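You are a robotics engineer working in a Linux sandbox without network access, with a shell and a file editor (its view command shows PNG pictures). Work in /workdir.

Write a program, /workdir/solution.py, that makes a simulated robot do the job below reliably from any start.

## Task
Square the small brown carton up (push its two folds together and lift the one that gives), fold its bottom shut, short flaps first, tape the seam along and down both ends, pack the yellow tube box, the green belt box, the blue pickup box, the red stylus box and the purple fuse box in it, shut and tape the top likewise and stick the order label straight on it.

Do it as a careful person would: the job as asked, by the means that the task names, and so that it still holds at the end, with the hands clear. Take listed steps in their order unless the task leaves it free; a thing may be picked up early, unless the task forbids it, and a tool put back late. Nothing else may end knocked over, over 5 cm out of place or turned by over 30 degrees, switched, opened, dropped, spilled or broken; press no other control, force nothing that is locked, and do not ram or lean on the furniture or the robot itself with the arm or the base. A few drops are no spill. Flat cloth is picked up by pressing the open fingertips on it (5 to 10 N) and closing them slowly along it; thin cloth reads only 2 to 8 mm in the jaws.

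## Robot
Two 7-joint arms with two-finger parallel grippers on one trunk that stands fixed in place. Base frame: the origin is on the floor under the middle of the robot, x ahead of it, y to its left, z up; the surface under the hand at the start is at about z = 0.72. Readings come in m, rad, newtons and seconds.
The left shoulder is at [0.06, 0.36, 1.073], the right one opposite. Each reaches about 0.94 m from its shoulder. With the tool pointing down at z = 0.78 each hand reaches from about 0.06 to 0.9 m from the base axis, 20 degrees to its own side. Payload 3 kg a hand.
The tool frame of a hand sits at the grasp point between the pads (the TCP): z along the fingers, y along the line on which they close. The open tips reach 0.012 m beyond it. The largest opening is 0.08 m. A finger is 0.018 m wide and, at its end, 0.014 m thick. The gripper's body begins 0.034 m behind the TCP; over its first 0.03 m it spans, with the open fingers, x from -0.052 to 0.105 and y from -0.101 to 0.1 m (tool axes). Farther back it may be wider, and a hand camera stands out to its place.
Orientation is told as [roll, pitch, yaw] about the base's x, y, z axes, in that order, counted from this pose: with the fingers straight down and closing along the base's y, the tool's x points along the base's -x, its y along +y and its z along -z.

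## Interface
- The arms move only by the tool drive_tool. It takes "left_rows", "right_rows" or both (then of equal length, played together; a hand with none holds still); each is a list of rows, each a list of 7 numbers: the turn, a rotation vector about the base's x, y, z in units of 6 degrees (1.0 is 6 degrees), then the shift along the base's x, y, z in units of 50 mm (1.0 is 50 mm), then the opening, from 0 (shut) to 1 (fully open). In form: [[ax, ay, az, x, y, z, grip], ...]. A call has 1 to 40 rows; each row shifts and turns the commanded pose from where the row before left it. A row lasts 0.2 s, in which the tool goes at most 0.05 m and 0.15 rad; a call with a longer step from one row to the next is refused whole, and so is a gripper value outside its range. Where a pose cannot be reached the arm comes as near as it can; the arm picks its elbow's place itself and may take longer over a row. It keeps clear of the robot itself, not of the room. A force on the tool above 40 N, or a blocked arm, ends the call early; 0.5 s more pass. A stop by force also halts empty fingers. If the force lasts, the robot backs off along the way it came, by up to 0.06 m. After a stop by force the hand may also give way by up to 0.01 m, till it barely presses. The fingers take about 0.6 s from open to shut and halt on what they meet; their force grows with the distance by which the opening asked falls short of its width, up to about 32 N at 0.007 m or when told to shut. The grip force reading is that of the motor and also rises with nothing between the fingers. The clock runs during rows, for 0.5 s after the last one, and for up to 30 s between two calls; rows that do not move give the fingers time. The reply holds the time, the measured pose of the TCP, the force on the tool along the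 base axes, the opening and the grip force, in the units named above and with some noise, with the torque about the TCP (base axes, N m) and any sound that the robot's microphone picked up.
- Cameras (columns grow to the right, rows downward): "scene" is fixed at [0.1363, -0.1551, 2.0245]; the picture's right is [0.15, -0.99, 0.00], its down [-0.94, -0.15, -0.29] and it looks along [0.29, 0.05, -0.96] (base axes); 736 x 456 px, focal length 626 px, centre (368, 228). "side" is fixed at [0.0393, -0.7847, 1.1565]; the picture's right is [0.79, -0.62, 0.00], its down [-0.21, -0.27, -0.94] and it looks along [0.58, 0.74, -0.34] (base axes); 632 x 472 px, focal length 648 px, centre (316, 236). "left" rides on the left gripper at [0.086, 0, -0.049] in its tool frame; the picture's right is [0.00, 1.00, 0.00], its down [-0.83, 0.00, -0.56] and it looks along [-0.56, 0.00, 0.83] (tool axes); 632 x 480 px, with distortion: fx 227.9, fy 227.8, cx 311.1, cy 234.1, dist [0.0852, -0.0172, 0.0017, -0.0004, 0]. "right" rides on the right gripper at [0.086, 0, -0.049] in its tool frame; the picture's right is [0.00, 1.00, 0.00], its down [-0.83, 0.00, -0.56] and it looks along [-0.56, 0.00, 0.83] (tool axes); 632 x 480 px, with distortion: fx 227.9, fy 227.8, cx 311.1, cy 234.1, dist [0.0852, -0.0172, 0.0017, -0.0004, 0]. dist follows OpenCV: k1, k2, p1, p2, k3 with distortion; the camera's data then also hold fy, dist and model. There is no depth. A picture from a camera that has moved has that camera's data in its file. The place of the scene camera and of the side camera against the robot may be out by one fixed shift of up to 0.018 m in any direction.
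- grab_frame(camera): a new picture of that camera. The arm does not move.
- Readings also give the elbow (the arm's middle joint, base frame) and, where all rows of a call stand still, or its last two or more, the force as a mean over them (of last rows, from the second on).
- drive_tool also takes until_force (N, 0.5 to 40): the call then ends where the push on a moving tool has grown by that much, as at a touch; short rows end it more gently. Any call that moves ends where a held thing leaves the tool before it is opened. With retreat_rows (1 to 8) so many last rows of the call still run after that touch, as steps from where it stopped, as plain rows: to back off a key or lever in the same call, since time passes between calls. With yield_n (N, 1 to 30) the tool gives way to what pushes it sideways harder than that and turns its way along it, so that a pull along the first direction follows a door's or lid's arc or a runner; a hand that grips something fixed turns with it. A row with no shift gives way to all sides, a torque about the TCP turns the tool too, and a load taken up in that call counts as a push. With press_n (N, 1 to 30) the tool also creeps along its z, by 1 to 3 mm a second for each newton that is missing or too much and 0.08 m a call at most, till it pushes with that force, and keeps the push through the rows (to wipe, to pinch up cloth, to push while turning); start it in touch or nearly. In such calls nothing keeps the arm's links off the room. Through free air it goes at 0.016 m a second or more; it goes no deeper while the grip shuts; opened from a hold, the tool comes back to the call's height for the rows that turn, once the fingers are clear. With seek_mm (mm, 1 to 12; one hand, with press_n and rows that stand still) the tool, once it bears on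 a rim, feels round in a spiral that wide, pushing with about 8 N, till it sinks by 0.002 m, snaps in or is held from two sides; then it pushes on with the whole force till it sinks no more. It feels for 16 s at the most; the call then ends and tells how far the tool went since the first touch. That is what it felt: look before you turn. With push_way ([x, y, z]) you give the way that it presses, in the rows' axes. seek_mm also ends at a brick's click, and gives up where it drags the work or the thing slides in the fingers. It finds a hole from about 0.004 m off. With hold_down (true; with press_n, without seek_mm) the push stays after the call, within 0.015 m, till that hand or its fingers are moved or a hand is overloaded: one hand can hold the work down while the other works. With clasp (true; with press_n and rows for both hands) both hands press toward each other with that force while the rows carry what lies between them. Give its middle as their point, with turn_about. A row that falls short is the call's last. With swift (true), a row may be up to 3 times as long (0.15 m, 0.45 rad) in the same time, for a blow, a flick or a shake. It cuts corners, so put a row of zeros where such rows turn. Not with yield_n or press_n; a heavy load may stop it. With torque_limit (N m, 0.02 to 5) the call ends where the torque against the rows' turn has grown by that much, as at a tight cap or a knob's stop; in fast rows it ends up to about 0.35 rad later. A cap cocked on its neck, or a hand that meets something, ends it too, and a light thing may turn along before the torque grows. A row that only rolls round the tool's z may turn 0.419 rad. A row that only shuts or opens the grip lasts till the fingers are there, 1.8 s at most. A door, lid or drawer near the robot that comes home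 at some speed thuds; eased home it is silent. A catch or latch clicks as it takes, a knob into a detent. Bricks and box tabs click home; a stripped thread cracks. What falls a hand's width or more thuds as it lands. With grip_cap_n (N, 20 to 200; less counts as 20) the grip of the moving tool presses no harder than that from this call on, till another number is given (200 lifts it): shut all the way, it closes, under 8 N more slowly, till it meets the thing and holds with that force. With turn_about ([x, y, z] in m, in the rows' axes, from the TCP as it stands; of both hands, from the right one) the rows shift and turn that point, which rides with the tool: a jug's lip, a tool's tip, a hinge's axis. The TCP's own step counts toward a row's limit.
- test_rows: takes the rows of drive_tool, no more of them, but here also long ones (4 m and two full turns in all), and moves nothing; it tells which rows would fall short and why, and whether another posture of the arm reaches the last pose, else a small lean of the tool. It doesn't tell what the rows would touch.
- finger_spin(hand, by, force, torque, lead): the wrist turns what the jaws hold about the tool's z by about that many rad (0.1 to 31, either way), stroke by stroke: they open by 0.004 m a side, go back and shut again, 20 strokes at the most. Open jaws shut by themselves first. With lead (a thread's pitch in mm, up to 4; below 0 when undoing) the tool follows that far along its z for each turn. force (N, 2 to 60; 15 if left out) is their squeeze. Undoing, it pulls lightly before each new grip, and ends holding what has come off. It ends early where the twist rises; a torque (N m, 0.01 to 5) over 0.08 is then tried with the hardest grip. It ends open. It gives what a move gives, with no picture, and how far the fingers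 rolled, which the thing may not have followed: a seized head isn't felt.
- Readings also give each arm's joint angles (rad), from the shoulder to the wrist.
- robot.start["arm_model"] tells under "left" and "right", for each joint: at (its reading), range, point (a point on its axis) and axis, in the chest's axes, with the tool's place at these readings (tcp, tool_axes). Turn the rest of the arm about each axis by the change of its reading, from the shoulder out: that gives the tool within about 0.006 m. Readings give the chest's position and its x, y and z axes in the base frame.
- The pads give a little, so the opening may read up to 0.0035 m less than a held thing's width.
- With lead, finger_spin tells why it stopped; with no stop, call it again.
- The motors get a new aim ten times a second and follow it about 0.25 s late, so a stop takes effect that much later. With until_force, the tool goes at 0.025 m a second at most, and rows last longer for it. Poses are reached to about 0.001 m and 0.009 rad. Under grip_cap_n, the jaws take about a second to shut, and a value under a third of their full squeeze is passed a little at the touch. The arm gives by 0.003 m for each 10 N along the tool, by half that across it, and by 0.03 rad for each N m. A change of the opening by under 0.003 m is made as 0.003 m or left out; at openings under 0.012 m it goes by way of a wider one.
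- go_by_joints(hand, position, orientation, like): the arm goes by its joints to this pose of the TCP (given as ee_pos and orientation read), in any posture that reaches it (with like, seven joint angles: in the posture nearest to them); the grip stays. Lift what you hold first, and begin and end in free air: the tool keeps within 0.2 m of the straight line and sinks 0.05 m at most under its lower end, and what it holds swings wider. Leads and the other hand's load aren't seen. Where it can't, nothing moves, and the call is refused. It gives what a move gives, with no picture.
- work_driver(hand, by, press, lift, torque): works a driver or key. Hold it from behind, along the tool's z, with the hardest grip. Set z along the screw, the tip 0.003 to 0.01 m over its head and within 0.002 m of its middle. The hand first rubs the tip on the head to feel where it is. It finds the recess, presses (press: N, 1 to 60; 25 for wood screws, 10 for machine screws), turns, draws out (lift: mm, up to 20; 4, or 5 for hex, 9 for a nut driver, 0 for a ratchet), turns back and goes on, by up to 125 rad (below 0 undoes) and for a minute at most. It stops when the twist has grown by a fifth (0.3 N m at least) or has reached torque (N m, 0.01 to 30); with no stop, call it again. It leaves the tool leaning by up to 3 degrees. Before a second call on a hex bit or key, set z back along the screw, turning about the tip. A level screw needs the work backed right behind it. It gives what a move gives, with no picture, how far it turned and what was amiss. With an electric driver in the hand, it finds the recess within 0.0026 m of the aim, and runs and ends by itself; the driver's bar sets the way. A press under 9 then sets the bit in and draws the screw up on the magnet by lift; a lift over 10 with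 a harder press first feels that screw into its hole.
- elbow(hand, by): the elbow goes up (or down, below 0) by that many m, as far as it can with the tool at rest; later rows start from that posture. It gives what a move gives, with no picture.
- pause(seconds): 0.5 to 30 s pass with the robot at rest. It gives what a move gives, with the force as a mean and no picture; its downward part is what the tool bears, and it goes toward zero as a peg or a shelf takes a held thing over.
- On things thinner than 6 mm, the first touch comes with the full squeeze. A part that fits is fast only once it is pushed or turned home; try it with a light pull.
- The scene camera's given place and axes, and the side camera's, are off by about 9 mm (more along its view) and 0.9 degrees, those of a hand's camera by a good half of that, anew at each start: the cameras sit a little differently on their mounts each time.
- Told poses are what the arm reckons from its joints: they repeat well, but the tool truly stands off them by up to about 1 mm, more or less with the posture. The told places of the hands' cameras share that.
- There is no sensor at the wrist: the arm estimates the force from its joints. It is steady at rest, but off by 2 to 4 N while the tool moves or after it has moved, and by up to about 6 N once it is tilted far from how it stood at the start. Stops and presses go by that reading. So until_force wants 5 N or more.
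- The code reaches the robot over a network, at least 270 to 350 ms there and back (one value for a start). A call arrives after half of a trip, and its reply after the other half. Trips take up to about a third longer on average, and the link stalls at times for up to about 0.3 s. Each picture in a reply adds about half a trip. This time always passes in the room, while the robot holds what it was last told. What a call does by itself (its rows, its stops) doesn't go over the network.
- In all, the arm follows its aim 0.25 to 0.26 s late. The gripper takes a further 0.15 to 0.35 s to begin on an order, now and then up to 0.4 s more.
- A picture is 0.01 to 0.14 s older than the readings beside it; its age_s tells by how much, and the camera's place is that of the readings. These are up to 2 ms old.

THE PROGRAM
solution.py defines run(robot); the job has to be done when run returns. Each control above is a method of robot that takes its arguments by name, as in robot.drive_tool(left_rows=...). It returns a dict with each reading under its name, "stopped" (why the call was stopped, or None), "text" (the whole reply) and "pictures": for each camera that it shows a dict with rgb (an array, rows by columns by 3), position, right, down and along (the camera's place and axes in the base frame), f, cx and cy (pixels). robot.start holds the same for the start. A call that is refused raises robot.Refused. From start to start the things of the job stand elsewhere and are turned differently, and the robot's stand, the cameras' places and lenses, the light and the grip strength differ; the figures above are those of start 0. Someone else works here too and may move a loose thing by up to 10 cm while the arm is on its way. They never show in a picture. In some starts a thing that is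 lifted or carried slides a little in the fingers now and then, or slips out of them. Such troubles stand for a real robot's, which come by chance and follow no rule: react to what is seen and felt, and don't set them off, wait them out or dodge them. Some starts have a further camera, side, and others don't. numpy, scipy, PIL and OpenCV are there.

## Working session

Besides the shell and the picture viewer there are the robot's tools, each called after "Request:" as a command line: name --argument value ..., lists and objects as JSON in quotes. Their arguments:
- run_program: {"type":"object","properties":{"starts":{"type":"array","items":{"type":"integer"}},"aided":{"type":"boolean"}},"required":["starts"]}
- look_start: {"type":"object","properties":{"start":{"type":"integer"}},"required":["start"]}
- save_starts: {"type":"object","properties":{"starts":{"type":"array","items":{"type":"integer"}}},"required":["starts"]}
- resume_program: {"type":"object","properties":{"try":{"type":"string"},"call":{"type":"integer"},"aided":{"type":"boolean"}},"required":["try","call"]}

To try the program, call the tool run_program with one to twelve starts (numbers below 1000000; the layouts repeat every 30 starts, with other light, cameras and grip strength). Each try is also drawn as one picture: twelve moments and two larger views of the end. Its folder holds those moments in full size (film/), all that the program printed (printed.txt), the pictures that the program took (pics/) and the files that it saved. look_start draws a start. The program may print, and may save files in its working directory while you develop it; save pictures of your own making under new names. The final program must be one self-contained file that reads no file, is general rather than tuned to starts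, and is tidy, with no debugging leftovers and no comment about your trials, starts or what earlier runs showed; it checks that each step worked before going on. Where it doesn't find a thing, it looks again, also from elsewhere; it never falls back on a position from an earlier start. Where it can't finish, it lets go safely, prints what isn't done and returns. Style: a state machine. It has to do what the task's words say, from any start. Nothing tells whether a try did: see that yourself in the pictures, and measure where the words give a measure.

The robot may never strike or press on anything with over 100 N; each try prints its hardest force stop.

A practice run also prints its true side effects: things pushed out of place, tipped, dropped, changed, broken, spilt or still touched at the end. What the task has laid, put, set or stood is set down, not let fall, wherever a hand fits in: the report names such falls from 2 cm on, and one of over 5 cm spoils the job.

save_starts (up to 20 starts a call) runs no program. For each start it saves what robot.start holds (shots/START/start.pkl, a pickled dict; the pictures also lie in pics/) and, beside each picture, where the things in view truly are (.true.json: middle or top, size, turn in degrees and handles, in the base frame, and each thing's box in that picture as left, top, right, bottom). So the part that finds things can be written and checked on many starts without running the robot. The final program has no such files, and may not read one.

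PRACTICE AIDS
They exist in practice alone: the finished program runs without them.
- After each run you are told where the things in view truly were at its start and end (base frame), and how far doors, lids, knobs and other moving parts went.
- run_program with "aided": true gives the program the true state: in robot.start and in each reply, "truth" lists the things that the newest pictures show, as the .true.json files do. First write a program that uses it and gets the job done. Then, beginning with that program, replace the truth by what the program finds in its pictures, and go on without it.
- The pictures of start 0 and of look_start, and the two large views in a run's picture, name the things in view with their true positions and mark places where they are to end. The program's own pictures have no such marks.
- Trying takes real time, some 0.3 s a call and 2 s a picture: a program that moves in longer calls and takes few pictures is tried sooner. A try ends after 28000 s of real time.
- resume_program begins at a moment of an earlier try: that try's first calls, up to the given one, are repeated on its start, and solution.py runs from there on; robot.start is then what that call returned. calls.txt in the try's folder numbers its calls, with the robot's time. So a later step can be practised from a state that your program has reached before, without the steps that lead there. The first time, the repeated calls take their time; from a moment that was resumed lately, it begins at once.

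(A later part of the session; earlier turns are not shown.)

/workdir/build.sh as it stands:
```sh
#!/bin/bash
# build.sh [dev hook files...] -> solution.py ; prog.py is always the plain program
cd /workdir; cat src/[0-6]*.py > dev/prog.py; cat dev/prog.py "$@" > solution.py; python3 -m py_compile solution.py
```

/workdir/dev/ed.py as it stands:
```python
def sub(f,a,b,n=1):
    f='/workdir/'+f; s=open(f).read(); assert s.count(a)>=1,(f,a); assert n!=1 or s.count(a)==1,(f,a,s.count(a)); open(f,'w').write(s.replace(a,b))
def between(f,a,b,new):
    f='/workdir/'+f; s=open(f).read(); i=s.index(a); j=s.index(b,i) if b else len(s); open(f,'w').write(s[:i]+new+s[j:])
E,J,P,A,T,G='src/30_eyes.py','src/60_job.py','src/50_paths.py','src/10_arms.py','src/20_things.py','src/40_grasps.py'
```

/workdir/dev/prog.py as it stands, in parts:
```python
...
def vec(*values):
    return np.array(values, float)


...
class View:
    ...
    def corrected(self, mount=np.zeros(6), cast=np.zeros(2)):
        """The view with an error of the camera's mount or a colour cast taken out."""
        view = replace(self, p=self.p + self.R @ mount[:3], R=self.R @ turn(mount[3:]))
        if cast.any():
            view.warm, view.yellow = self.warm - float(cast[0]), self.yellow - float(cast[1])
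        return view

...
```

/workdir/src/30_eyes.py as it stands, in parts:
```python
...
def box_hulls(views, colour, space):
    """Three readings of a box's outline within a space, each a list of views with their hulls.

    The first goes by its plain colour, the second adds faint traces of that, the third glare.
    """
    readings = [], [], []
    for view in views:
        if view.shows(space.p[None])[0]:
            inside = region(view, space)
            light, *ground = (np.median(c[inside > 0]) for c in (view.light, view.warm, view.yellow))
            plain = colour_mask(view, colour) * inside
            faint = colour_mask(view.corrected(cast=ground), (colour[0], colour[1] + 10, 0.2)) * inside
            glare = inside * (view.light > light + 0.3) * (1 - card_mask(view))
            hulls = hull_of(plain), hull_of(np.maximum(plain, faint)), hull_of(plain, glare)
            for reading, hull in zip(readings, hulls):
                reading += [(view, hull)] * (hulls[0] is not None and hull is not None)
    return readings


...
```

```bash
cd /workdir; export OMP_NUM_THREADS=1; python3 - <<'EOF'
exec(open('dev/ed.py').read())
sub(E,"view.corrected(cast=ground)","view.corrected(cast=vec(*ground))")
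EOF
./build.sh; cat dev/v_box2.py; cd dev; time python3 v_box2.py 076
```

```text
from vis import *
import multiprocessing as mp
OLD={}; exec(open('/tmp/prog_old.py').read(),OLD)
def job(d):
    e,b=eyes_of(d); out=[]; GG=groups(d)
    sets=[(sum((look(e,g) for g in GG[:3]),[]),GG[2][0],list(ITEMS))]
    for G in GG:
        g=G[0]
        if g['state'] in('pack','clear') and len(G)==1 and g['cam']=='left':
            a=unflat(g['aim'])['left']; T=g['truth']
            names=[n for n in ITEMS if n in T and n not in g['packed'] and np.linalg.norm((a.p-T[n]['centre'])[:2])<0.06 and a.p[2]-T[n]['centre'][2]<0.13 and T[n]['seen']>=g['n']-2 and np.hypot(*(vec(*T[n]['centre'][:2])-[unflat(g['carton']).x,unflat(g['carton']).y]))>0.11]
            if names: sets.append((look(e,G),g,[min(names,key=lambda n:np.linalg.norm((a.p-T[n]['centre'])[:2]))]))
    for v,g,names in sets:
        for n in names:
            t=g['truth'].get(n)
            if not t: continue
            r=[]
            for f in (OLD['Eyes'].find_box,Eyes.find_box):
                x=f(e,v,n,b); r.append(None if x is None else (np.round((x.p-t['centre'])*1000,0).astype(int).tolist(),round(math.degrees(math.acos(min(1,x.R[2,2])))),round(x.size[2]*1000)))
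            out.append((d[-6:],g['n'],n[:6],t['tilt'],r))
    return out
R=sum(mp.Pool(4).map(job,runs(*sys.argv[1:])),[])
err=lambda r: 99 if r is None else max(map(abs,r[0]))
for o in R:
    if max(err(o[4][0]),err(o[4][1]))>3: print(*o)
print(len(R),[sum(err(o[4][k])>3 for o in R) for k in (0,1)],[np.mean([min(5,err(o[4][k])) for o in R]) for k in (0,1)])
rt1005 9 red st 0 [([374, 373, -10], 0, 26), ([2, 0, 0], 0, 26)]
tart19 9 green  0 [([3, -2, 0], 0, 22), ([5, -2, 1], 2, 22)]
tart61 153 red st 0 [([-3, 2, 10], 25, 36), ([-1, 0, 0], 0, 26)]
tart61 173 red st 0 [([0, 0, 5], 18, 30), ([0, 0, 0], 0, 26)]
tart72 155 red st 0 [([2, 2, 11], 26, 36), ([2, 2, 11], 26, 36)]
tart72 163 red st 0 [([-2, 3, 10], 25, 36), ([-2, 3, 10], 25, 36)]
tart78 226 red st 0 [([1, 1, 5], 17, 30), ([1, 1, 5], 17, 30)]
tart85 142 red st 0 [([-2, -2, 11], 28, 36), ([0, 0, 0], 0, 26)]
tart85 150 red st 0 [([0, 0, 5], 21, 30), ([0, 0, 0], 0, 26)]
tart88 8 green  7 [([5, 0, -1], 7, 22), ([3, 1, 0], 8, 22)]
tart88 228 red st 0 [([-2, 2, 10], 25, 36), ([0, 0, 0], 0, 26)]
tart88 236 red st 0 [([0, 0, 5], 18, 30), ([-1, 0, 0], 0, 26)]
137 [11, 4] [np.float64(1.416058394160584), np.float64(1.218978102189781)]
real	3m8.258s
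user	6m6.938s
sys	0m4.001s
```

```bash
cd /workdir; cat dev/v_red.py; cat dev/vis.py; cat tools/s.sh; cat tools/l.sh; cat tools/tt.py; cat dev/h_opt.py
```

```text
from vis import *
ims=[]
for d in runs('076'):
    e,b=eyes_of(d); L=open(d+'/log.txt').read().split('\n')
    bad=[]; n=0
    import re
    for l in L:
        m=re.match(r'  #(\d+)',l)
        if m: n=int(m[1])
        if 'see find_box' in l and 'red' in l and ('None' in l or 'h0.026' not in l or "'tilt0'" not in l): bad.append((n+1,l))
    for n,l in bad:
        G=[g for g in groups(d) if g[0]['n']==n and g[0]['state']!='survey']
        if not G: continue
        print(d[-7:],n,l[15:190]); v=look(e,G[0]); t=G[0][0]['truth']['red stylus box']; px=v[0].project(np.array([t['centre']]))[0].astype(int)
        im=cv2.imread(G[0][0]['path']); m=colour_mask(v[0],RED); y0,x0=max(0,px[1]-55),max(0,px[0]-55)
        ims.append(np.vstack([im[y0:y0+110,x0:x0+110],np.dstack([(m[y0:y0+110,x0:x0+110]*255).astype(np.uint8)]*3)]))
mont(ims,'/workdir/v/a.png',8,1.6)
"""Replays recorded pictures through the program's Eyes."""
import sys,os,pickle,time,glob; sys.path.insert(0,'/workdir')
from dev.data import *
exec(open('/workdir/dev/prog.py').read()); exec(open('/workdir/dev/h_truth.py').read().split('class TrueEyes')[0])
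def unflat(o):
    if isinstance(o,tuple) and len(o)==2 and o[0] in ('Block','Carton','Pose'): return globals()[o[0]](**{k:unflat(v) for k,v in o[1].items()})
    if isinstance(o,dict): return {k:unflat(v) for k,v in o.items()}
    return o
class Replay:
    def __init__(s): s.robot=s; s.g={}
    def grab_frame(s,camera): return {'pictures':{camera:pic(s.g[camera]['path'])}}
    def pose(s,h): return unflat(next(iter(s.g.values()))['aim'])[h]
    def width(s,h): return s.pose(h).opening or 0.02
def look(eyes,gs):
    eyes.arms.g={g['cam']:g for g in gs}; return eyes.look(*[g['cam'] for g in gs])
def groups(d):
    out=[]
    for g in grabs(d):
        if g['cam']=='scene': continue
        if out and len(out[-1])==1 and g['n']==out[-1][0]['n']+1 and g['cam']!=out[-1][0]['cam']: out[-1].append(g)
        else: out.append([g])
    return out
def surveyed(*pre):
    for d in runs(*(pre or ('05','06','07','08'))):
        try: G=groups(d)
        except Exception: continue
        if len(G)>=3 and all(g[0]['state']=='survey' and len(g)==2 for g in G[:3]): yield d,G
def calibrated(d,G,fresh=False):
    f='/workdir/cal/'+d.split('/')[-1]+'.pkl'; e=Eyes(Replay())
    if fresh or not os.path.exists(f):
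        v=look(e,G[0]); b0=e.find_board(v); v+=look(e,G[1])+look(e,G[2]); _,b,c=e.calibrate(v,b0)
        pickle.dump((e.mounts,e.casts,vars(b0),vars(b),c and vars(c)),open(f,'wb'))
    e.mounts,e.casts,b0,b,c=pickle.load(open(f,'rb'))
    return e,Block(**b0),Block(**b),c and Carton(**c)
def draw(view,g,solids,color=(0,255,255),free=True,im=None,scale=1):
    if im is None: im=cv2.resize(cv2.imread(g['path']),None,fx=scale,fy=scale,interpolation=cv2.INTER_CUBIC)
    for p in contours(view,solids,free=free)[1]: cv2.circle(im,tuple(((p+0.5)*scale*8).astype(int).tolist()),6,color,-1,cv2.LINE_AA,3)
    return im
from tools.mont import mont

def eyes_of(d):
    S=pickle.load(open(d+'/states.pkl','rb')); e=Eyes(Replay()); e.fits=[]; vars(e).update(unflat(S[-1]['eyes'])); return e,unflat(S[-1]['board'])
#!/bin/bash
for d in /workdir/runs/$1*; do echo "== ${d##*/}"; grep -v '^  #' $d/log.txt | grep -v '\] assess' | cut -c1-${2:-130}; done
#!/bin/bash
# l.sh RUN from to : compact log lines
python3 - "$@" <<'P'
import sys,re,glob
d=glob.glob('/workdir/runs/'+sys.argv[1]+'*')[0]; a,b=int(sys.argv[2]),int(sys.argv[3]); w=int(sys.argv[4]) if len(sys.argv)>4 else 230
T=re.sub(r'\n  #\d+ ~',' |',open(d+'/log.txt').read()); n=0
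for l in T.split('\n'):
    m=re.match(r'  #(\d+)',l)
    if m: n=int(m[1])
    if a<=n<=b:
        l=re.sub(r' [a-z]{2,3}-?\d+(?= |$)',lambda m:m[0] if re.match(r' ([bf][bt]f|[lr][bt]f)',m[0]) and len(sys.argv)>5 else '',l); l=re.sub(r'[lr]e\[[^]]*\]\[[^]]*\] ?','',l); l=l.replace('0.','.').replace(' drive','').replace('  ',' ')
        print(l[:w])
P
"""tt.py RUN...: one block per tape attempt"""
import sys,glob,re
for pat in sys.argv[1:]:
  for d in sorted(glob.glob('/workdir/runs/'+pat)):
    L=re.sub(r'\n  #\d+ ~',' |',open(d+'/log.txt').read()).split('\n[')
    for i,s in enumerate(L):
        if not re.match(r'\[?\d+\] tape ',s): continue
        print(d.split('/')[-1],s.split('\n')[0][:60])
        out=[]
        for l in s.split('\n')[1:]:
            if 'find_gun_sli' in l: out.append('see'+re.findall(r'\[[^]]*\]',l)[-1].replace(' ',''))
            elif 'TROUBLE' in l: out.append(l.strip()[:60])
            m=re.search(r'roller l(\S+) n(\S+) u(\S+) Fn(\S+) Fz(\S+) Tz(\S+)(?: gun(\S+))?',l)
            if m and abs(float(m[1]))<50 and float(m[3])<60:
                c=re.search(r'C\[(\S+?),(\S+?),(\S+?)\]',l)
                out.append('\n    n%.0f u%.0f Fz%.0f T%s %s %s C%s %s'%(float(m[2]),float(m[3]),float(m[5]),m[6],m[7],re.search(r' r\[[^]]*\]F\[[^]]*\]w0.0(\d+)',l)[1],c and ','.join(x[2:] for x in c.groups()),' '.join(re.findall(r'heard: ([a-z, ]*)',l))))
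        t=re.search(r'see taped.*?(\[[\d., ]+\])\)',L[i+1]) if i+1<len(L) else None
        print('  ',' '.join(out),'=>',t and t[1])

STOP_AT=(None,None); MAX_TROUBLES=8
```

```bash
cd /workdir; export OMP_NUM_THREADS=1; rm -rf src_081; cp -r src src_081; ./build.sh dev/h_log.py dev/h_cmp.py dev/h_opt.py; python3 dev/mock.py 2 | tail -5
```

```text
The carton is packed, taped and labelled.
520.1999999999999 163 {'survey': 1, 'clear': 1, 'assess': 8, 'square': 1, 'stand': 1, 'fold_short': 2, 'fold_long': 2, 'inspect_flaps': 2, 'tape': 2, 'inspect_tape': 2, 'stow_gun': 2, 'tip_over': 1, 'set_upright': 1, 'spread': 1, 'pack': 5, 'label': 1, 'inspect_label': 1}
1 8 ["In 'tape': the held thing left the tool", 'The carton is packed, taped and labelled.']
<string>:296: UserWarning: Gimbal lock detected. Setting third angle to zero since it is not possible to uniquely determine all angles.
```

Request:
run_program --starts '[74,88,60,78,80,85,63,19]' --aided true

```text
start 74: the program ran to its end; ended at 562 s after 232 calls; force stops 0; side effects: none; picture: runs/082_start74/film.png
truly, at the start (base frame, m): small brown carton middle [0.485, -0.032, 0.732], turned -90.0 degrees; yellow tube box middle [0.718, 0.145, 0.737], turned -92.0 degrees; small brown carton inside top [0.448, -0.033, 0.801], turned -90.0 degrees; green belt box middle [0.555, 0.155, 0.741], turned -90.0 degrees; blue pickup box middle [0.47, 0.2, 0.747], turned -90.0 degrees; red stylus box middle [0.386, 0.094, 0.743], turned -18.0 degrees; purple fuse box middle [0.39, 0.155, 0.741], turned -90.0 degrees; order label middle [0.573, -0.358, 0.805], turned -90.0 degrees; label feeder middle [0.611, -0.358, 0.767], turned -90.0 degrees; carton leaflet middle [0.783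, -0.15, 0.853], turned -90.0 degrees; small brown carton back top flap middle [0.563, -0.167, 0.74], turned to 0.0 degrees (shut 90.0, open 0.0); small brown carton back wall middle [0.485, -0.167, 0.74], turned to 178.0 degrees (shut 90.0, open 0.0); packing job board middle [0.51, -0.15, 0.725], turned -90.0 degrees; small brown carton left top flap middle [0.559, 0.0, 0.738], turned to 0.0 degrees (shut 90.0, open 0.0); small brown carton back bottom flap middle [0.407, -0.167, 0.74], turned to 0.0 degrees (shut 90.0, open 0.0); small brown carton left wall middle [0.485, 0.0, 0.738], turned to 2.0 degrees (shut 90.0, open 0.0)
truly, at the end (base frame, m): small brown carton middle [0.494, -0.125, 0.775], turned -151.0 degrees; yellow tube box middle [0.497, -0.036, 0.754], turned 29.0 degrees; small brown carton inside top [0.46, -0.064, 0.738], turned -151.0 degrees; green belt box middle [0.498, -0.036, 0.782], turned 29.0 degrees; blue pickup box middle [0.404, -0.09, 0.754], turned -152.0 degrees; red stylus box middle [0.451, -0.085, 0.747], turned -62.0 degrees; purple fuse box middle [0.416, 0.07, 0.741], turned -89.0 degrees; order label middle [0.573, -0.358, 0.805], turned -90.0 degrees; small brown carton back top flap middle [0.405, 0.024, 0.822], turned to -83.7 degrees (shut 90.0, open 0.0); small brown carton front top flap middle [0.51, -0.155, 0.822], turned to -82.7 degrees (shut 90.0, open 0.0); small brown carton right top flap middle [0.368, -0.114, 0.849], turned to 0.2 degrees (shut 90.0, open 0.0); small brown carton left top flap middle [0.547, -0.017, 0.849], turned to 0.8 degrees (shut 90.0, open 0.0); small brown carton back wall middle [0.422, -0.006, 0.775], turned to 92.7 degrees (shut 90.0, open 0.0); label feeder middle [0.611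, -0.358, 0.767], turned -90.0 degrees; small brown carton right wall middle [0.368, -0.114, 0.775], turned to 87.3 degrees (shut 90.0, open 0.0); small brown carton left wall middle [0.547, -0.017, 0.775], turned to 87.3 degrees (shut 90.0, open 0.0)
truly, parts that move: small brown carton back top flap turns from 90 (shut) to 0 (open) degrees: 0 at the start, -101.6 to 1.9 on the way, -83.7 at the end; small brown carton back wall turns from 90 (shut) to 0 (open) degrees: 178 at the start, 56 to 178 on the way, 92.7 at the end; small brown carton left top flap turns from 90 (shut) to 0 (open) degrees: 0 at the start, 0 to 0.8 on the way, 0.8 at the end; small brown carton back bottom flap turns from 90 (shut) to 0 (open) degrees: 0 at the start, -1.5 to 90.3 on the way, 90.2 at the end; small brown carton left wall turns from 90 (shut) to 0 (open) degrees: 2 at the start, 2 to 124 on the way, 87.3 at the end; small brown carton left bottom flap turns from 90 (shut) to 0 (open) degrees: 0 at the start, 0 to 90.7 on the way, 89.9 at the end; small brown carton front bottom flap turns from 90 (shut) to 0 (open) degrees: 0 at the start, 0 to 90.4 on the way, 90.2 at the end; small brown carton right bottom flap turns from 90 (shut) to 0 (open) degrees: -0 at the start, -0 to 91 on the way, 89.9 at the end
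In 'pack': the purple fuse box is not between the fingers
In 'pack': there is no way to take the purple fuse box
In 'pack': there is no way to take the purple fuse box
In 'pack': there is no way to take the purple fuse box
In 'pack': there is no way to take the purple fuse box
In 'pack': there is no way to take the purple fuse box
In 'pack': there is no way to take the purple fuse box
In 'pack': there is no way to take the purple fuse box
stop at pack there is no way to take the purple fuse box

start 88: the program ran to its end; ended at 664 s after 260 calls; force stops 1, the hardest at 43 N; side effects: none; picture: runs/082_start88/film.png
truly, at the start (base frame, m): small brown carton middle [0.635, -0.032, 0.732], turned -90.0 degrees; yellow tube box middle [0.785, 0.155, 0.747], turned -90.0 degrees; small brown carton inside top [0.598, -0.033, 0.801], turned -90.0 degrees; green belt box middle [0.863, 0.125, 0.736], turned -25.0 degrees; blue pickup box middle [0.507, 0.206, 0.747], turned 81.0 degrees; red stylus box middle [0.8, -0.042, 0.743], turned -170.0 degrees; purple fuse box middle [0.533, 0.119, 0.741], turned -109.0 degrees; order label middle [0.723, -0.358, 0.805], turned -90.0 degrees; small brown carton back bottom flap middle [0.557, -0.167, 0.74], turned to 0.0 degrees (shut 90.0, open 0.0); small brown carton right bottom flap middle [0.561, -0.2, 0.734], turned to -0.0 degrees (shut 90.0, open 0.0); small brown carton back wall middle [0.635, -0.167, 0.74], turned to 178.0 degrees (shut 90.0, open 0.0); small brown carton right wall middle [0.635, -0.2, 0.734], turned to 2.0 degrees (shut 90.0, open 0.0); packing job board middle [0.66, -0.15, 0.725], turned -90.0 degrees; small brown carton left wall middle [0.635, 0.0,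 0.738], turned to 2.0 degrees (shut 90.0, open 0.0); small brown carton back top flap middle [0.713, -0.167, 0.74], turned to 0.0 degrees (shut 90.0, open 0.0); small brown carton right top flap middle [0.709, -0.2, 0.734], turned to -0.0 degrees (shut 90.0, open 0.0)
truly, at the end (base frame, m): small brown carton middle [0.615, -0.141, 0.775], turned 180.0 degrees; yellow tube box middle [0.662, -0.065, 0.754], turned 0.0 degrees; small brown carton inside top [0.616, -0.071, 0.738], turned 180.0 degrees; green belt box middle [0.663, -0.065, 0.782], turned 179.0 degrees; blue pickup box middle [0.556, -0.067, 0.754], turned -2.0 degrees; red stylus box middle [0.6, -0.085, 0.746], turned 89.0 degrees; purple fuse box middle [0.556, -0.067, 0.782], turned 178.0 degrees; order label middle [0.613, -0.036, 0.82], turned -90.0 degrees; small brown carton back top flap middle [0.61, -0.037, 0.818], turned to 90.3 degrees (shut 90.0, open 0.0); small brown carton front top flap middle [0.616, -0.106, 0.818], turned to 90.3 degrees (shut 90.0, open 0.0); small brown carton back wall middle [0.61, -0.002, 0.775], turned to 92.9 degrees (shut 90.0, open 0.0); small brown carton right top flap middle [0.545, -0.069, 0.814], turned to 89.9 degrees (shut 90.0, open 0.0); small brown carton left top flap middle [0.68, -0.073, 0.814], turned to 89.9 degrees (shut 90.0, open 0.0); small brown carton right wall middle [0.511, -0.071, 0.775], turned to 87.1 degrees (shut 90.0, open 0.0); small brown carton left wall middle [0.714, -0.072, 0.775], turned to 87.1 degrees (shut 90.0, open 0.0); packing job board middle [0.66, -0.15, 0.725], turned -90.0 degrees
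truly, parts that move: small brown carton back bottom flap turns from 90 (shut) to 0 (open) degrees: 0 at the start, -1.5 to 90.3 on the way, 90 at the end; small brown carton right bottom flap turns from 90 (shut) to 0 (open) degrees: -0 at the start, -0 to 90 on the way, 89.7 at the end; small brown carton back wall turns from 90 (shut) to 0 (open) degrees: 178 at the start, 58.1 to 178 on the way, 92.9 at the end; small brown carton right wall turns from 90 (shut) to 0 (open) degrees: 2 at the start, 2 to 121.9 on the way, 87.1 at the end; small brown carton left wall turns from 90 (shut) to 0 (open) degrees: 2 at the start, 2 to 121.9 on the way, 87.1 at the end; small brown carton back top flap turns from 90 (shut) to 0 (open) degrees: 0 at the start, -100.9 to 90.3 on the way, 90.3 at the end; small brown carton right top flap turns from 90 (shut) to 0 (open) degrees: -0 at the start, -0 to 90.3 on the way, 89.9 at the end; small brown carton left bottom flap turns from 90 (shut) to 0 (open) degrees: 0 at the start, 0 to 90.3 on the way, 89.7 at the end
In 'square': stopped in row 29 (left hand): the force on the tool passed its limit at 43 N (the readings are from after the stop); the commanded pose is now the measured one
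The carton is packed, taped and labelled.

start 60: the program ran to its end; ended at 633 s after 227 calls; force stops 0; side effects: none; picture: runs/082_start60/film.png
truly, at the start (base frame, m): small brown carton middle [0.528, -0.084, 0.732], turned -90.0 degrees; yellow tube box middle [0.679, 0.102, 0.747], turned -90.0 degrees; small brown carton inside top [0.491, -0.084, 0.801], turned -90.0 degrees; green belt box middle [0.599, 0.103, 0.741], turned -90.0 degrees; blue pickup box middle [0.514, 0.148, 0.747], turned -90.0 degrees; red stylus box middle [0.513, 0.068, 0.743], turned -90.0 degrees; purple fuse box middle [0.434, 0.104, 0.741], turned -90.0 degrees; order label middle [0.614, -0.41, 0.805], turned -90.0 degrees; small brown carton back wall middle [0.527, -0.219, 0.74], turned to 178.0 degrees (shut 90.0, open 0.0); small brown carton back bottom flap middle [0.449, -0.219, 0.74], turned to 0.0 degrees (shut 90.0, open 0.0); small brown carton right wall middle [0.527, -0.252, 0.734], turned to 2.0 degrees (shut 90.0, open 0.0); small brown carton right bottom flap middle [0.453, -0.251, 0.734], turned to -0.0 degrees (shut 90.0, open 0.0); small brown carton back top flap middle [0.604, -0.22, 0.74], turned to 0.0 degrees (shut 90.0, open 0.0); packing job board middle [0.552, -0.202, 0.725], turned -90.0 degrees; small brown carton right top flap middle [0.6, -0.252, 0.734], turned to -0.0 degrees (shut 90.0, open 0.0); small brown carton front bottom flap middle [0.45, -0.084, 0.732], turned to 0.0 degrees (shut 90.0, open 0.0)
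truly, at the end (base frame, m): small brown carton middle [0.526, -0.184, 0.775], turned -159.0 degrees; yellow tube box middle [0.543, -0.096, 0.754], turned 20.0 degrees; small brown carton inside top [0.502, -0.119, 0.738], turned -159.0 degrees; green belt box middle [0.542, -0.096, 0.782], turned 20.0 degrees; blue pickup box middle [0.442, -0.135, 0.754], turned -160.0 degrees; red stylus box middle [0.489, -0.137, 0.746], turned 111.0 degrees; purple fuse box middle [0.442, -0.136, 0.782], turned -160.0 degrees; order label middle [0.487, -0.086, 0.82], turned -69.0 degrees; small brown carton back top flap middle [0.483, -0.088, 0.818], turned to 90.3 degrees (shut 90.0, open 0.0); small brown carton front top flap middle [0.514, -0.151, 0.818], turned to 90.3 degrees (shut 90.0, open 0.0); small brown carton back wall middle [0.471, -0.056, 0.775], turned to 92.8 degrees (shut 90.0, open 0.0); small brown carton left top flap middle [0.562, -0.097, 0.814], turned to 89.9 degrees (shut 90.0, open 0.0); small brown carton right top flap middle [0.435, -0.142, 0.814], turned to 89.9 degrees (shut 90.0, open 0.0); packing job board middle [0.552, -0.202, 0.725], turned -90.0 degrees; small brown carton left wall middle [0.594, -0.084, 0.775], turned to 87.2 degrees (shut 90.0, open 0.0); small brown carton right wall middle [0.403, -0.156, 0.775], turned to 87.2 degrees (shut 90.0, open 0.0)
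truly, parts that move: small brown carton back wall turns from 90 (shut) to 0 (open) degrees: 178 at the start, 55.5 to 178 on the way, 92.8 at the end; small brown carton back bottom flap turns from 90 (shut) to 0 (open) degrees: 0 at the start, -1.5 to 90.3 on the way, 90 at the end; small brown carton right wall turns from 90 (shut) to 0 (open) degrees: 2 at the start, 2 to 124.6 on the way, 87.2 at the end; small brown carton right bottom flap turns from 90 (shut) to 0 (open) degrees: -0 at the start, -0 to 90 on the way, 89.7 at the end; small brown carton back top flap turns from 90 (shut) to 0 (open) degrees: 0 at the start, -100.8 to 90.3 on the way, 90.3 at the end; small brown carton right top flap turns from 90 (shut) to 0 (open) degrees: -0 at the start, -0 to 90.8 on the way, 89.9 at the end; small brown carton front bottom flap turns from 90 (shut) to 0 (open) degrees: 0 at the start, 0 to 90.4 on the way, 90 at the end; small brown carton left bottom flap turns from 90 (shut) to 0 (open) degrees: 0 at the start, 0 to 90 on the way, 89.7 at the end
The carton is packed, taped and labelled.

start 78: the program ran to its end; ended at 784 s after 272 calls; force stops 0; side effects: none; picture: runs/082_start78/film.png
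truly, at the start (base frame, m): small brown carton middle [0.485, -0.082, 0.732], turned -90.0 degrees; yellow tube box middle [0.635, 0.105, 0.747], turned -90.0 degrees; small brown carton inside top [0.448, -0.083, 0.801], turned -90.0 degrees; green belt box middle [0.555, 0.105, 0.741], turned -90.0 degrees; blue pickup box middle [0.4, 0.169, 0.747], turned -16.0 degrees; red stylus box middle [0.719, 0.081, 0.733], turned -126.0 degrees; purple fuse box middle [0.384, 0.066, 0.741], turned -66.0 degrees; order label middle [0.573, -0.408, 0.805], turned -90.0 degrees; label feeder middle [0.611, -0.408, 0.767], turned -90.0 degrees; carton leaflet middle [0.783, -0.2, 0.853], turned -90.0 degrees; small brown carton right top flap middle [0.559, -0.25, 0.734], turned to -0.0 degrees (shut 90.0, open 0.0); small brown carton back top flap middle [0.563, -0.217, 0.74], turned to 0.0 degrees (shut 90.0, open 0.0); small brown carton right wall middle [0.485, -0.25, 0.734], turned to 2.0 degrees (shut 90.0, open 0.0); small brown carton back wall middle [0.485, -0.217, 0.74], turned to 178.0 degrees (shut 90.0, open 0.0); packing job board middle [0.51, -0.2, 0.725], turned -90.0 degrees; small brown carton left top flap middle [0.559, -0.05, 0.738], turned to 0.0 degrees (shut 90.0, open 0.0)
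truly, at the end (base frame, m): small brown carton middle [0.487, -0.181, 0.775], turned -150.0 degrees; yellow tube box middle [0.49, -0.091, 0.754], turned 30.0 degrees; small brown carton inside top [0.452, -0.121, 0.738], turned -150.0 degrees; green belt box middle [0.489, -0.091, 0.782], turned 30.0 degrees; blue pickup box middle [0.396, -0.149, 0.754], turned -61.0 degrees; red stylus box middle [0.449, -0.136, 0.746], turned 121.0 degrees; purple fuse box middle [0.395, -0.149, 0.782], turned -151.0 degrees; order label middle [0.432, -0.092, 0.82], turned -61.0 degrees; small brown carton back top flap middle [0.43, -0.094, 0.818], turned to 90.3 degrees (shut 90.0, open 0.0); small brown carton front top flap middle [0.47, -0.151, 0.818], turned to 90.3 degrees (shut 90.0, open 0.0); small brown carton back wall middle [0.413, -0.064, 0.775], turned to 92.9 degrees (shut 90.0, open 0.0); small brown carton right top flap middle [0.39, -0.154, 0.814], turned to 90.0 degrees (shut 90.0, open 0.0); small brown carton left top flap middle [0.509, -0.09, 0.814], turned to 90.0 degrees (shut 90.0, open 0.0); packing job board middle [0.51, -0.2, 0.725], turned -90.0 degrees; small brown carton left wall middle [0.538, -0.072, 0.775], turned to 87.1 degrees (shut 90.0, open 0.0); small brown carton right wall middle [0.361, -0.173, 0.775], turned to 87.1 degrees (shut 90.0, open 0.0)
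truly, parts that move: small brown carton right top flap turns from 90 (shut) to 0 (open) degrees: -0 at the start, -0 to 90.5 on the way, 90 at the end; small brown carton back top flap turns from 90 (shut) to 0 (open) degrees: 0 at the start, -100.9 to 90.3 on the way, 90.3 at the end; small brown carton right wall turns from 90 (shut) to 0 (open) degrees: 2 at the start, 2 to 125.2 on the way, 87.1 at the end; small brown carton back wall turns from 90 (shut) to 0 (open) degrees: 178 at the start, 54.8 to 178 on the way, 92.9 at the end; small brown carton left top flap turns from 90 (shut) to 0 (open) degrees: 0 at the start, 0 to 90.6 on the way, 90 at the end; small brown carton right bottom flap turns from 90 (shut) to 0 (open) degrees: -0 at the start, -0 to 90.8 on the way, 89.7 at the end; small brown carton back bottom flap turns from 90 (shut) to 0 (open) degrees: 0 at the start, -1.5 to 90.3 on the way, 90 at the end; small brown carton left wall turns from 90 (shut) to 0 (open) degrees: 2 at the start, 2 to 125.2 on the way, 87.1 at the end
The tape is not complete; laying another strip.
The carton is packed, taped and labelled.

start 80: the program ran to its end; ended at 866 s after 318 calls; force stops 0; side effects: none; picture: runs/082_start80/film.png
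truly, at the start (base frame, m): small brown carton middle [0.485, 0.118, 0.732], turned -90.0 degrees; yellow tube box middle [0.635, 0.305, 0.747], turned -90.0 degrees; small brown carton inside top [0.448, 0.117, 0.801], turned -90.0 degrees; green belt box middle [0.555, 0.305, 0.741], turned -90.0 degrees; blue pickup box middle [0.47, 0.35, 0.747], turned -90.0 degrees; red stylus box middle [0.47, 0.27, 0.743], turned -90.0 degrees; purple fuse box middle [0.39, 0.305, 0.741], turned -90.0 degrees; order label middle [0.573, -0.208, 0.805], turned -90.0 degrees; small brown carton back wall middle [0.485, -0.017, 0.74], turned to 178.0 degrees (shut 90.0, open 0.0); small brown carton back bottom flap middle [0.407, -0.017, 0.74], turned to 0.0 degrees (shut 90.0, open 0.0); small brown carton back top flap middle [0.563, -0.017, 0.74], turned to 0.0 degrees (shut 90.0, open 0.0); small brown carton right bottom flap middle [0.411, -0.05, 0.734], turned to -0.0 degrees (shut 90.0, open 0.0); packing job board middle [0.51, 0.0, 0.725], turned -90.0 degrees; label feeder middle [0.611, -0.208, 0.767], turned -90.0 degrees; small brown carton front bottom flap middle [0.407, 0.118, 0.732], turned to 0.0 degrees (shut 90.0, open 0.0); small brown carton front top flap middle [0.563, 0.118, 0.732], turned to 0.0 degrees (shut 90.0, open 0.0)
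truly, at the end (base frame, m): small brown carton middle [0.49, -0.034, 0.777], turned -150.0 degrees; yellow tube box middle [0.491, 0.052, 0.755], turned 32.0 degrees; small brown carton inside top [0.456, 0.026, 0.739], turned -150.0 degrees; green belt box middle [0.491, 0.055, 0.783], turned 29.0 degrees; blue pickup box middle [0.402, 0.0, 0.755], turned -152.0 degrees; red stylus box middle [0.446, 0.009, 0.747], turned 121.0 degrees; purple fuse box middle [0.4, 0.002, 0.783], turned -152.0 degrees; order label middle [0.434, 0.056, 0.82], turned -61.0 degrees; small brown carton back top flap middle [0.432, 0.054, 0.818], turned to 90.3 degrees (shut 90.0, open 0.0); small brown carton front top flap middle [0.472, -0.003, 0.819], turned to 90.3 degrees (shut 90.0, open 0.0); small brown carton back wall middle [0.416, 0.084, 0.775], turned to 92.8 degrees (shut 90.0, open 0.0); small brown carton right top flap middle [0.393, -0.007, 0.815], turned to 90.0 degrees (shut 90.0, open 0.0); small brown carton left top flap middle [0.512, 0.057, 0.815], turned to 90.0 degrees (shut 90.0, open 0.0); label feeder middle [0.611, -0.208, 0.767], turned -90.0 degrees; small brown carton left wall middle [0.541, 0.075, 0.776], turned to 87.2 degrees (shut 90.0, open 0.0); small brown carton right wall middle [0.364, -0.025, 0.776], turned to 87.2 degrees (shut 90.0, open 0.0)
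truly, parts that move: small brown carton back wall turns from 90 (shut) to 0 (open) degrees: 178 at the start, 55.4 to 178 on the way, 92.8 at the end; small brown carton back bottom flap turns from 90 (shut) to 0 (open) degrees: 0 at the start, -1.5 to 90.3 on the way, 89.2 at the end; small brown carton back top flap turns from 90 (shut) to 0 (open) degrees: 0 at the start, -102.4 to 90.4 on the way, 90.3 at the end; small brown carton right bottom flap turns from 90 (shut) to 0 (open) degrees: -0 at the start, -0 to 90 on the way, 89.6 at the end; small brown carton front bottom flap turns from 90 (shut) to 0 (open) degrees: 0 at the start, 0 to 90.4 on the way, 89.1 at the end; small brown carton front top flap turns from 90 (shut) to 0 (open) degrees: 0 at the start, -102 to 90.4 on the way, 90.3 at the end; small brown carton left bottom flap turns from 90 (shut) to 0 (open) degrees: 0 at the start, 0 to 90 on the way, 89.6 at the end; small brown carton left wall turns from 90 (shut) to 0 (open) degrees: 2 at the start, 2 to 124.6 on the way, 87.2 at the end
In 'tape': stopped in row 11 (right hand): the held thing left the tool; the commanded pose is now the measured one
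The tape is not complete; laying another strip.
In 'pack': the red stylus box is not between the fingers
The carton is packed, taped and labelled.

start 85: the program ran to its end; ended at 677 s after 238 calls; force stops 0; side effects: none; picture: runs/082_start85/film.png
truly, at the start (base frame, m): small brown carton middle [0.435, 0.018, 0.732], turned -90.0 degrees; yellow tube box middle [0.585, 0.205, 0.747], turned -90.0 degrees; small brown carton inside top [0.398, 0.017, 0.801], turned -90.0 degrees; green belt box middle [0.505, 0.205, 0.741], turned -90.0 degrees; blue pickup box middle [0.42, 0.25, 0.747], turned -90.0 degrees; red stylus box middle [0.42, 0.17, 0.743], turned -90.0 degrees; purple fuse box middle [0.34, 0.205, 0.741], turned -90.0 degrees; order label middle [0.523, -0.308, 0.805], turned -90.0 degrees; carton leaflet middle [0.733, -0.1, 0.853], turned -90.0 degrees; small brown carton back top flap middle [0.513, -0.117, 0.74], turned to 0.0 degrees (shut 90.0, open 0.0); small brown carton right top flap middle [0.509, -0.15, 0.734], turned to -0.0 degrees (shut 90.0, open 0.0); label feeder middle [0.561, -0.308, 0.767], turned -90.0 degrees; small brown carton back wall middle [0.435, -0.117, 0.74], turned to 178.0 degrees (shut 90.0, open 0.0); packing job board middle [0.46, -0.1, 0.725], turned -90.0 degrees; small brown carton right wall middle [0.435, -0.15, 0.734], turned to 2.0 degrees (shut 90.0, open 0.0); small brown carton front top flap middle [0.513, 0.018, 0.732], turned to 0.0 degrees (shut 90.0, open 0.0)
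truly, at the end (base frame, m): small brown carton middle [0.441, -0.074, 0.775], turned -144.0 degrees; yellow tube box middle [0.432, 0.014, 0.754], turned 37.0 degrees; small brown carton inside top [0.4, -0.018, 0.738], turned -144.0 degrees; green belt box middle [0.433, 0.014, 0.782], turned 37.0 degrees; blue pickup box middle [0.348, -0.053, 0.754], turned -144.0 degrees; red stylus box middle [0.396, -0.038, 0.746], turned 126.0 degrees; purple fuse box middle [0.349, -0.051, 0.782], turned -144.0 degrees; order label middle [0.375, 0.01, 0.82], turned -54.0 degrees; small brown carton back top flap middle [0.375, 0.007, 0.818], turned to 90.3 degrees (shut 90.0, open 0.0); small brown carton front top flap middle [0.421, -0.046, 0.818], turned to 90.3 degrees (shut 90.0, open 0.0); small brown carton back wall middle [0.354, 0.034, 0.775], turned to 92.6 degrees (shut 90.0, open 0.0); small brown carton left top flap middle [0.453, 0.019, 0.814], turned to 90.0 degrees (shut 90.0, open 0.0); small brown carton right top flap middle [0.342, -0.059, 0.814], turned to 90.0 degrees (shut 90.0, open 0.0); packing job board middle [0.46, -0.1, 0.725], turned -90.0 degrees; small brown carton left wall middle [0.48, 0.041, 0.775], turned to 87.4 degrees (shut 90.0, open 0.0); small brown carton right wall middle [0.316, -0.08, 0.775], turned to 87.4 degrees (shut 90.0, open 0.0)
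truly, parts that move: small brown carton back top flap turns from 90 (shut) to 0 (open) degrees: 0 at the start, -101.3 to 90.3 on the way, 90.3 at the end; small brown carton right top flap turns from 90 (shut) to 0 (open) degrees: -0 at the start, -0 to 91 on the way, 90 at the end; small brown carton back wall turns from 90 (shut) to 0 (open) degrees: 178 at the start, 55.5 to 178 on the way, 92.6 at the end; small brown carton right wall turns from 90 (shut) to 0 (open) degrees: 2 at the start, 2 to 124.5 on the way, 87.4 at the end; small brown carton front top flap turns from 90 (shut) to 0 (open) degrees: 0 at the start, -100.8 to 90.3 on the way, 90.3 at the end; small brown carton left wall turns from 90 (shut) to 0 (open) degrees: 2 at the start, 2 to 124.5 on the way, 87.4 at the end; small brown carton left top flap turns from 90 (shut) to 0 (open) degrees: 0 at the start, 0 to 90.5 on the way, 90 at the end; small brown carton left bottom flap turns from 90 (shut) to 0 (open) degrees: 0 at the start, 0 to 90.5 on the way, 89.7 at the end
The carton is packed, taped and labelled.

start 63: the program ran to its end; ended at 738 s after 263 calls; force stops 0; side effects: none; picture: runs/082_start63/film.png
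truly, at the start (base frame, m): small brown carton middle [0.435, 0.068, 0.732], turned -90.0 degrees; yellow tube box middle [0.585, 0.255, 0.747], turned -90.0 degrees; small brown carton inside top [0.398, 0.067, 0.801], turned -90.0 degrees; green belt box middle [0.505, 0.255, 0.741], turned -90.0 degrees; blue pickup box middle [0.366, 0.329, 0.747], turned 95.0 degrees; red stylus box middle [0.651, 0.192, 0.733], turned 96.0 degrees; purple fuse box middle [0.34, 0.255, 0.741], turned -90.0 degrees; order label middle [0.523, -0.258, 0.805], turned -90.0 degrees; carton leaflet middle [0.733, -0.05, 0.853], turned -90.0 degrees; label feeder middle [0.561, -0.258, 0.767], turned -90.0 degrees; small brown carton back top flap middle [0.513, -0.067, 0.74], turned to 0.0 degrees (shut 90.0, open 0.0); small brown carton back wall middle [0.435, -0.067, 0.74], turned to 178.0 degrees (shut 90.0, open 0.0); packing job board middle [0.46, -0.05, 0.725], turned -90.0 degrees; small brown carton front top flap middle [0.513, 0.068, 0.732], turned to 0.0 degrees (shut 90.0, open 0.0); small brown carton left top flap middle [0.509, 0.1, 0.738], turned to 0.0 degrees (shut 90.0, open 0.0); small brown carton left wall middle [0.435, 0.1, 0.738], turned to 2.0 degrees (shut 90.0, open 0.0)
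truly, at the end (base frame, m): small brown carton middle [0.442, -0.05, 0.775], turned -144.0 degrees; yellow tube box middle [0.435, 0.039, 0.754], turned 36.0 degrees; small brown carton inside top [0.401, 0.006, 0.738], turned -144.0 degrees; green belt box middle [0.432, 0.043, 0.782], turned 36.0 degrees; blue pickup box middle [0.347, -0.026, 0.754], turned 35.0 degrees; red stylus box middle [0.395, -0.014, 0.746], turned -55.0 degrees; purple fuse box middle [0.345, -0.022, 0.782], turned -145.0 degrees; order label middle [0.378, 0.033, 0.82], turned -54.0 degrees; small brown carton back top flap middle [0.376, 0.031, 0.818], turned to 90.3 degrees (shut 90.0, open 0.0); small brown carton front top flap middle [0.422, -0.022, 0.818], turned to 90.3 degrees (shut 90.0, open 0.0); small brown carton back wall middle [0.355, 0.059, 0.775], turned to 92.8 degrees (shut 90.0, open 0.0); small brown carton right top flap middle [0.343, -0.034, 0.814], turned to 90.0 degrees (shut 90.0, open 0.0); small brown carton left top flap middle [0.454, 0.043, 0.814], turned to 90.0 degrees (shut 90.0, open 0.0); label feeder middle [0.561, -0.258, 0.767], turned -90.0 degrees; packing job board middle [0.46, -0.05, 0.725], turned -90.0 degrees; small brown carton right wall middle [0.316, -0.055, 0.775], turned to 87.2 degrees (shut 90.0, open 0.0)
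truly, parts that move: small brown carton back top flap turns from 90 (shut) to 0 (open) degrees: 0 at the start, -100.4 to 90.3 on the way, 90.3 at the end; small brown carton back wall turns from 90 (shut) to 0 (open) degrees: 178 at the start, 55.2 to 178 on the way, 92.8 at the end; small brown carton front top flap turns from 90 (shut) to 0 (open) degrees: 0 at the start, -100.1 to 90.4 on the way, 90.3 at the end; small brown carton left top flap turns from 90 (shut) to 0 (open) degrees: 0 at the start, 0 to 95.8 on the way, 90 at the end; small brown carton left wall turns from 90 (shut) to 0 (open) degrees: 2 at the start, 2 to 124.8 on the way, 87.2 at the end; small brown carton left bottom flap turns from 90 (shut) to 0 (open) degrees: 0 at the start, 0 to 90.5 on the way, 89.7 at the end; small brown carton front bottom flap turns from 90 (shut) to 0 (open) degrees: 0 at the start, 0 to 90.4 on the way, 90 at the end; small brown carton right wall turns from 90 (shut) to 0 (open) degrees: 2 at the start, 2 to 124.8 on the way, 87.2 at the end
In 'tape': stopped in row 7 (right hand): the arm was blocked; the commanded pose is now the measured one
The carton is packed, taped and labelled.

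start 19: the program ran to its end; ended at 669 s after 241 calls; force stops 0; side effects: none; picture: runs/082_start19/film.png
truly, at the start (base frame, m): small brown carton middle [0.485, 0.068, 0.732], turned -90.0 degrees; yellow tube box middle [0.635, 0.255, 0.747], turned -90.0 degrees; small brown carton inside top [0.448, 0.067, 0.801], turned -90.0 degrees; green belt box middle [0.716, 0.251, 0.731], turned 174.0 degrees; blue pickup box middle [0.39, 0.348, 0.745], turned 95.0 degrees; red stylus box middle [0.64, -0.009, 0.743], turned 28.0 degrees; purple fuse box middle [0.383, 0.217, 0.741], turned 101.0 degrees; order label middle [0.573, -0.258, 0.805], turned -90.0 degrees; small brown carton back wall middle [0.485, -0.067, 0.74], turned to 178.0 degrees (shut 90.0, open 0.0); small brown carton right wall middle [0.485, -0.1, 0.734], turned to 2.0 degrees (shut 90.0, open 0.0); label feeder middle [0.611, -0.258, 0.767], turned -90.0 degrees; small brown carton right top flap middle [0.559, -0.1, 0.734], turned to -0.0 degrees (shut 90.0, open 0.0); small brown carton back top flap middle [0.563, -0.067, 0.74], turned to 0.0 degrees (shut 90.0, open 0.0); small brown carton right bottom flap middle [0.411, -0.1, 0.734], turned to -0.0 degrees (shut 90.0, open 0.0); small brown carton back bottom flap middle [0.407, -0.067, 0.74], turned to 0.0 degrees (shut 90.0, open 0.0); packing job board middle [0.51, -0.05, 0.725], turned -90.0 degrees
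truly, at the end (base frame, m): small brown carton middle [0.496, -0.027, 0.775], turned -150.0 degrees; yellow tube box middle [0.498, 0.061, 0.754], turned 31.0 degrees; small brown carton inside top [0.462, 0.032, 0.738], turned -150.0 degrees; green belt box middle [0.499, 0.063, 0.782], turned -150.0 degrees; blue pickup box middle [0.41, 0.008, 0.754], turned 29.0 degrees; red stylus box middle [0.458, 0.014, 0.746], turned 120.0 degrees; purple fuse box middle [0.41, 0.008, 0.782], turned 28.0 degrees; order label middle [0.44, 0.063, 0.82], turned -59.0 degrees; small brown carton front top flap middle [0.479, 0.002, 0.818], turned to 90.3 degrees (shut 90.0, open 0.0); small brown carton back top flap middle [0.439, 0.059, 0.818], turned to 90.3 degrees (shut 90.0, open 0.0); small brown carton back wall middle [0.422, 0.089, 0.775], turned to 92.9 degrees (shut 90.0, open 0.0); small brown carton left top flap middle [0.518, 0.063, 0.814], turned to 90.0 degrees (shut 90.0, open 0.0); small brown carton right top flap middle [0.4, -0.002, 0.814], turned to 90.0 degrees (shut 90.0, open 0.0); packing job board middle [0.51, -0.05, 0.725], turned -90.0 degrees; small brown carton left wall middle [0.547, 0.082, 0.775], turned to 87.1 degrees (shut 90.0, open 0.0); small brown carton right wall middle [0.371, -0.02, 0.775], turned to 87.1 degrees (shut 90.0, open 0.0)
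truly, parts that move: small brown carton back wall turns from 90 (shut) to 0 (open) degrees: 178 at the start, 56 to 178 on the way, 92.9 at the end; small brown carton right wall turns from 90 (shut) to 0 (open) degrees: 2 at the start, 2 to 124 on the way, 87.1 at the end; small brown carton right top flap turns from 90 (shut) to 0 (open) degrees: -0 at the start, -0 to 90.4 on the way, 90 at the end; small brown carton back top flap turns from 90 (shut) to 0 (open) degrees: 0 at the start, -100.5 to 90.3 on the way, 90.3 at the end; small brown carton right bottom flap turns from 90 (shut) to 0 (open) degrees: -0 at the start, -0 to 90.5 on the way, 89.7 at the end; small brown carton back bottom flap turns from 90 (shut) to 0 (open) degrees: 0 at the start, -1.5 to 90.3 on the way, 90 at the end; small brown carton left bottom flap turns from 90 (shut) to 0 (open) degrees: 0 at the start, 0 to 90.1 on the way, 89.7 at the end; small brown carton left wall turns from 90 (shut) to 0 (open) degrees: 2 at the start, 2 to 124 on the way, 87.1 at the end
The carton is packed, taped and labelled.
```

```bash
cd /workdir; tools/s.sh 082_start74 170 | tail -60
```

```text
[11] tape t=164 inverted 0.480 -0.060 y111.6 s2 [90 89 88 86]
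  see find_gun [0.96, 0.96] 0s ([539.4, -468.7, 774.0], [0.0, 0.0, 0.1])
  see find_gun_sli [1.0] 0s [0.1, 0.0, 0.2]
[12] inspect_tape t=239 inverted 0.480 -0.060 y111.6 s2 [90 89 88 86]
  see find_carton [0.74] 1s ('inverted', 'inverted', [0.7, 1.3], [0.5, 1.3], [89, 89, 88, 92], [90, 90, 90, 90])
  see taped [0.45, 0.43, 0.37, 0.32, 0.1, 0.08, 0.3, 0.27] 0s True
[13] stow_gun t=256 inverted 0.482 -0.063 y112.5 s4 [89 89 88 92]
  see find_gun [0.96, 0.96] 0s ([536.9, -465.5, 774.0], [-0.0, 0.0, 0.5])
[14] tip_over t=260 inverted 0.482 -0.063 y112.5 s4 [89 89 88 92]
[15] set_upright t=286 on end 0.519 -0.056 y111.9 s-4 [0 0 0 0]
  see find_carton [0.83] 1s ('upright', 'upright', [1.2, 1.4], [-0.4, 0.6], [1, 2, 0, 0], [0, 1, 0, 0])
[17] spread t=301 upright 0.459 -0.066 y118.6 s-2 [1 2 0 0]
  see find_carton [0.72] 1s ('upright', 'upright', [-0.3, -0.3], [-0.4, 0.7], [2, 1, -86, -82], [0, 1, -84, -83])
[19] pack t=316 upright 0.457 -0.066 y118.6 s-2 [  2   1 -86 -82]
  see find_box [1.0] 0s ('yellow', [71.9, 14.6, 73.7], 'yaw88', 'tilt0', 'h0.034', [0.6, 0.6, 0.0], -92.0, 0)
  see find_carton [0.74] 0s ('upright', 'upright', [-0.9, -0.6], [-0.8, -0.6], [2, 1, -82, -84], [0, 1, -84, -83])
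  see shows_inside [] 0s True
[20] pack t=343 upright 0.457 -0.067 y118.2 s-3 [  2   1 -82 -84]
  see find_box [0.96] 0s ('green ', [55.6, 15.5, 74.1], 'yaw90', 'tilt0', 'h0.022', [0.9, 0.2, 0.0], -90.0, 0)
  see find_carton [0.74] 0s ('upright', 'upright', [-1.2, -1.0], [-0.9, -1.1], [2, 1, -81, -84], [0, 1, -84, -83])
  see shows_inside [] 0s True
[21] pack t=369 upright 0.457 -0.067 y118.1 s-4 [  2   1 -81 -84]
  see find_box [1.0] 0s ('blue p', [47.0, 20.1, 74.7], 'yaw180', 'tilt0', 'h0.034', [0.4, 0.7, 0.0], -90.0, 0)
  see find_carton [0.7] 0s ('upright', 'upright', [-1.1, -0.5], [-1.0, -0.8], [0, 1, -83, -83], [0, 1, -84, -83])
  see shows_inside [] 0s True
[22] pack t=394 upright 0.457 -0.067 y118.0 s-3 [  0   1 -83 -83]
  see find_box [0.79, 0.38, 0.91] 0s ('red st', [41.1, 31.1, 73.3], 'yaw90', 'tilt0', 'h0.026', [0.7, 0.6, 0.0], 0.0, 0)
  see find_carton [0.7] 0s ('upright', 'upright', [-1.3, -0.6], [-0.7, -1.4], [2, 1, -83, -83], [0, 1, -84, -83])
  see shows_inside [] 0s True
[23] pack t=420 upright 0.456 -0.067 y118.3 s-4 [  2   1 -83 -83]
  see find_box [1.0] 0s ('purple', [39.1, 15.6, 74.1], 'yaw90', 'tilt0', 'h0.022', [0.6, 0.9, 0.0], -90.0, 0)
  TROUBLE the purple fuse box is not between the fingers
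  see find_carton [0.72] 1s ('upright', 'upright', [-0.4, -0.1], [-0.4, 0.8], [2, 1, -86, -83], [0, 1, -84, -83])
[25] pack t=441 upright 0.457 -0.066 y118.6 s-2 [  2   1 -86 -83]
  see shows_inside [] 0s False
  see shows_inside [] 0s False
  see find_box [0.87, 0.87, 0.87] 0s ('purple', [41.8, 7.1, 74.1], 'yaw90', 'tilt0', 'h0.022', [2.1, 0.7, 0.0], -89.0, 0)
  TROUBLE there is no way to take the purple fuse box
  see find_carton [0.72] 1s ('upright', 'upright', [-0.7, -0.2], [-0.3, 0.9], [2, 1, -85, -82], [0, 1, -84, -83])
[27] pack t=468 upright 0.457 -0.066 y118.7 s-2 [  2   1 -85 -82]
  TROUBLE there is no way to take the purple fuse box
  see find_carton [0.72] 1s ('upright', 'upright', [-0.5, -0.1], [-0.4, 0.9], [2, 0, -85, -82], [0, 1, -84, -83])
[29] pack t=481 upright 0.457 -0.066 y118.6 s-2 [  2   0 -85 -82]
  TROUBLE there is no way to take the purple fuse box
  see find_carton [0.72] 1s ('upright', 'upright', [-0.5, -0.1], [-0.3, 1.0], [2, 1, -85, -83], [0, 1, -84, -83])
[31] pack t=495 upright 0.457 -0.066 y118.7 s-2 [  2   1 -85 -83]
  TROUBLE there is no way to take the purple fuse box
  see find_carton [0.73] 1s ('upright', 'upright', [-0.4, -0.1], [-0.4, 0.7], [2, 1, -85, -83], [0, 1, -84, -83])
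[33] pack t=508 upright 0.457 -0.066 y118.6 s-2 [  2   1 -85 -83]
  TROUBLE there is no way to take the purple fuse box
  see find_carton [0.72] 1s ('upright', 'upright', [-0.4, -0.0], [-0.4, 0.9], [2, 1, -85, -83], [0, 1, -84, -83])
[35] pack t=523 upright 0.457 -0.066 y118.6 s-2 [  2   1 -85 -83]
  TROUBLE there is no way to take the purple fuse box
  see find_carton [0.72] 1s ('upright', 'upright', [-0.7, -0.1], [-0.4, 1.0], [2, 1, -85, -82], [0, 1, -84, -83])
[37] pack t=536 upright 0.457 -0.066 y118.6 s-2 [  2   1 -85 -82]
  TROUBLE there is no way to take the purple fuse box
  see find_carton [0.72] 1s ('upright', 'upright', [-0.5, -0.1], [-0.3, 1.0], [2, 1, -86, -82], [0, 1, -84, -83])
[39] pack t=550 upright 0.457 -0.066 y118.7 s-2 [  2   1 -86 -82]
  TROUBLE there is no way to take the purple fuse box
END t=554 grip 23.6
```

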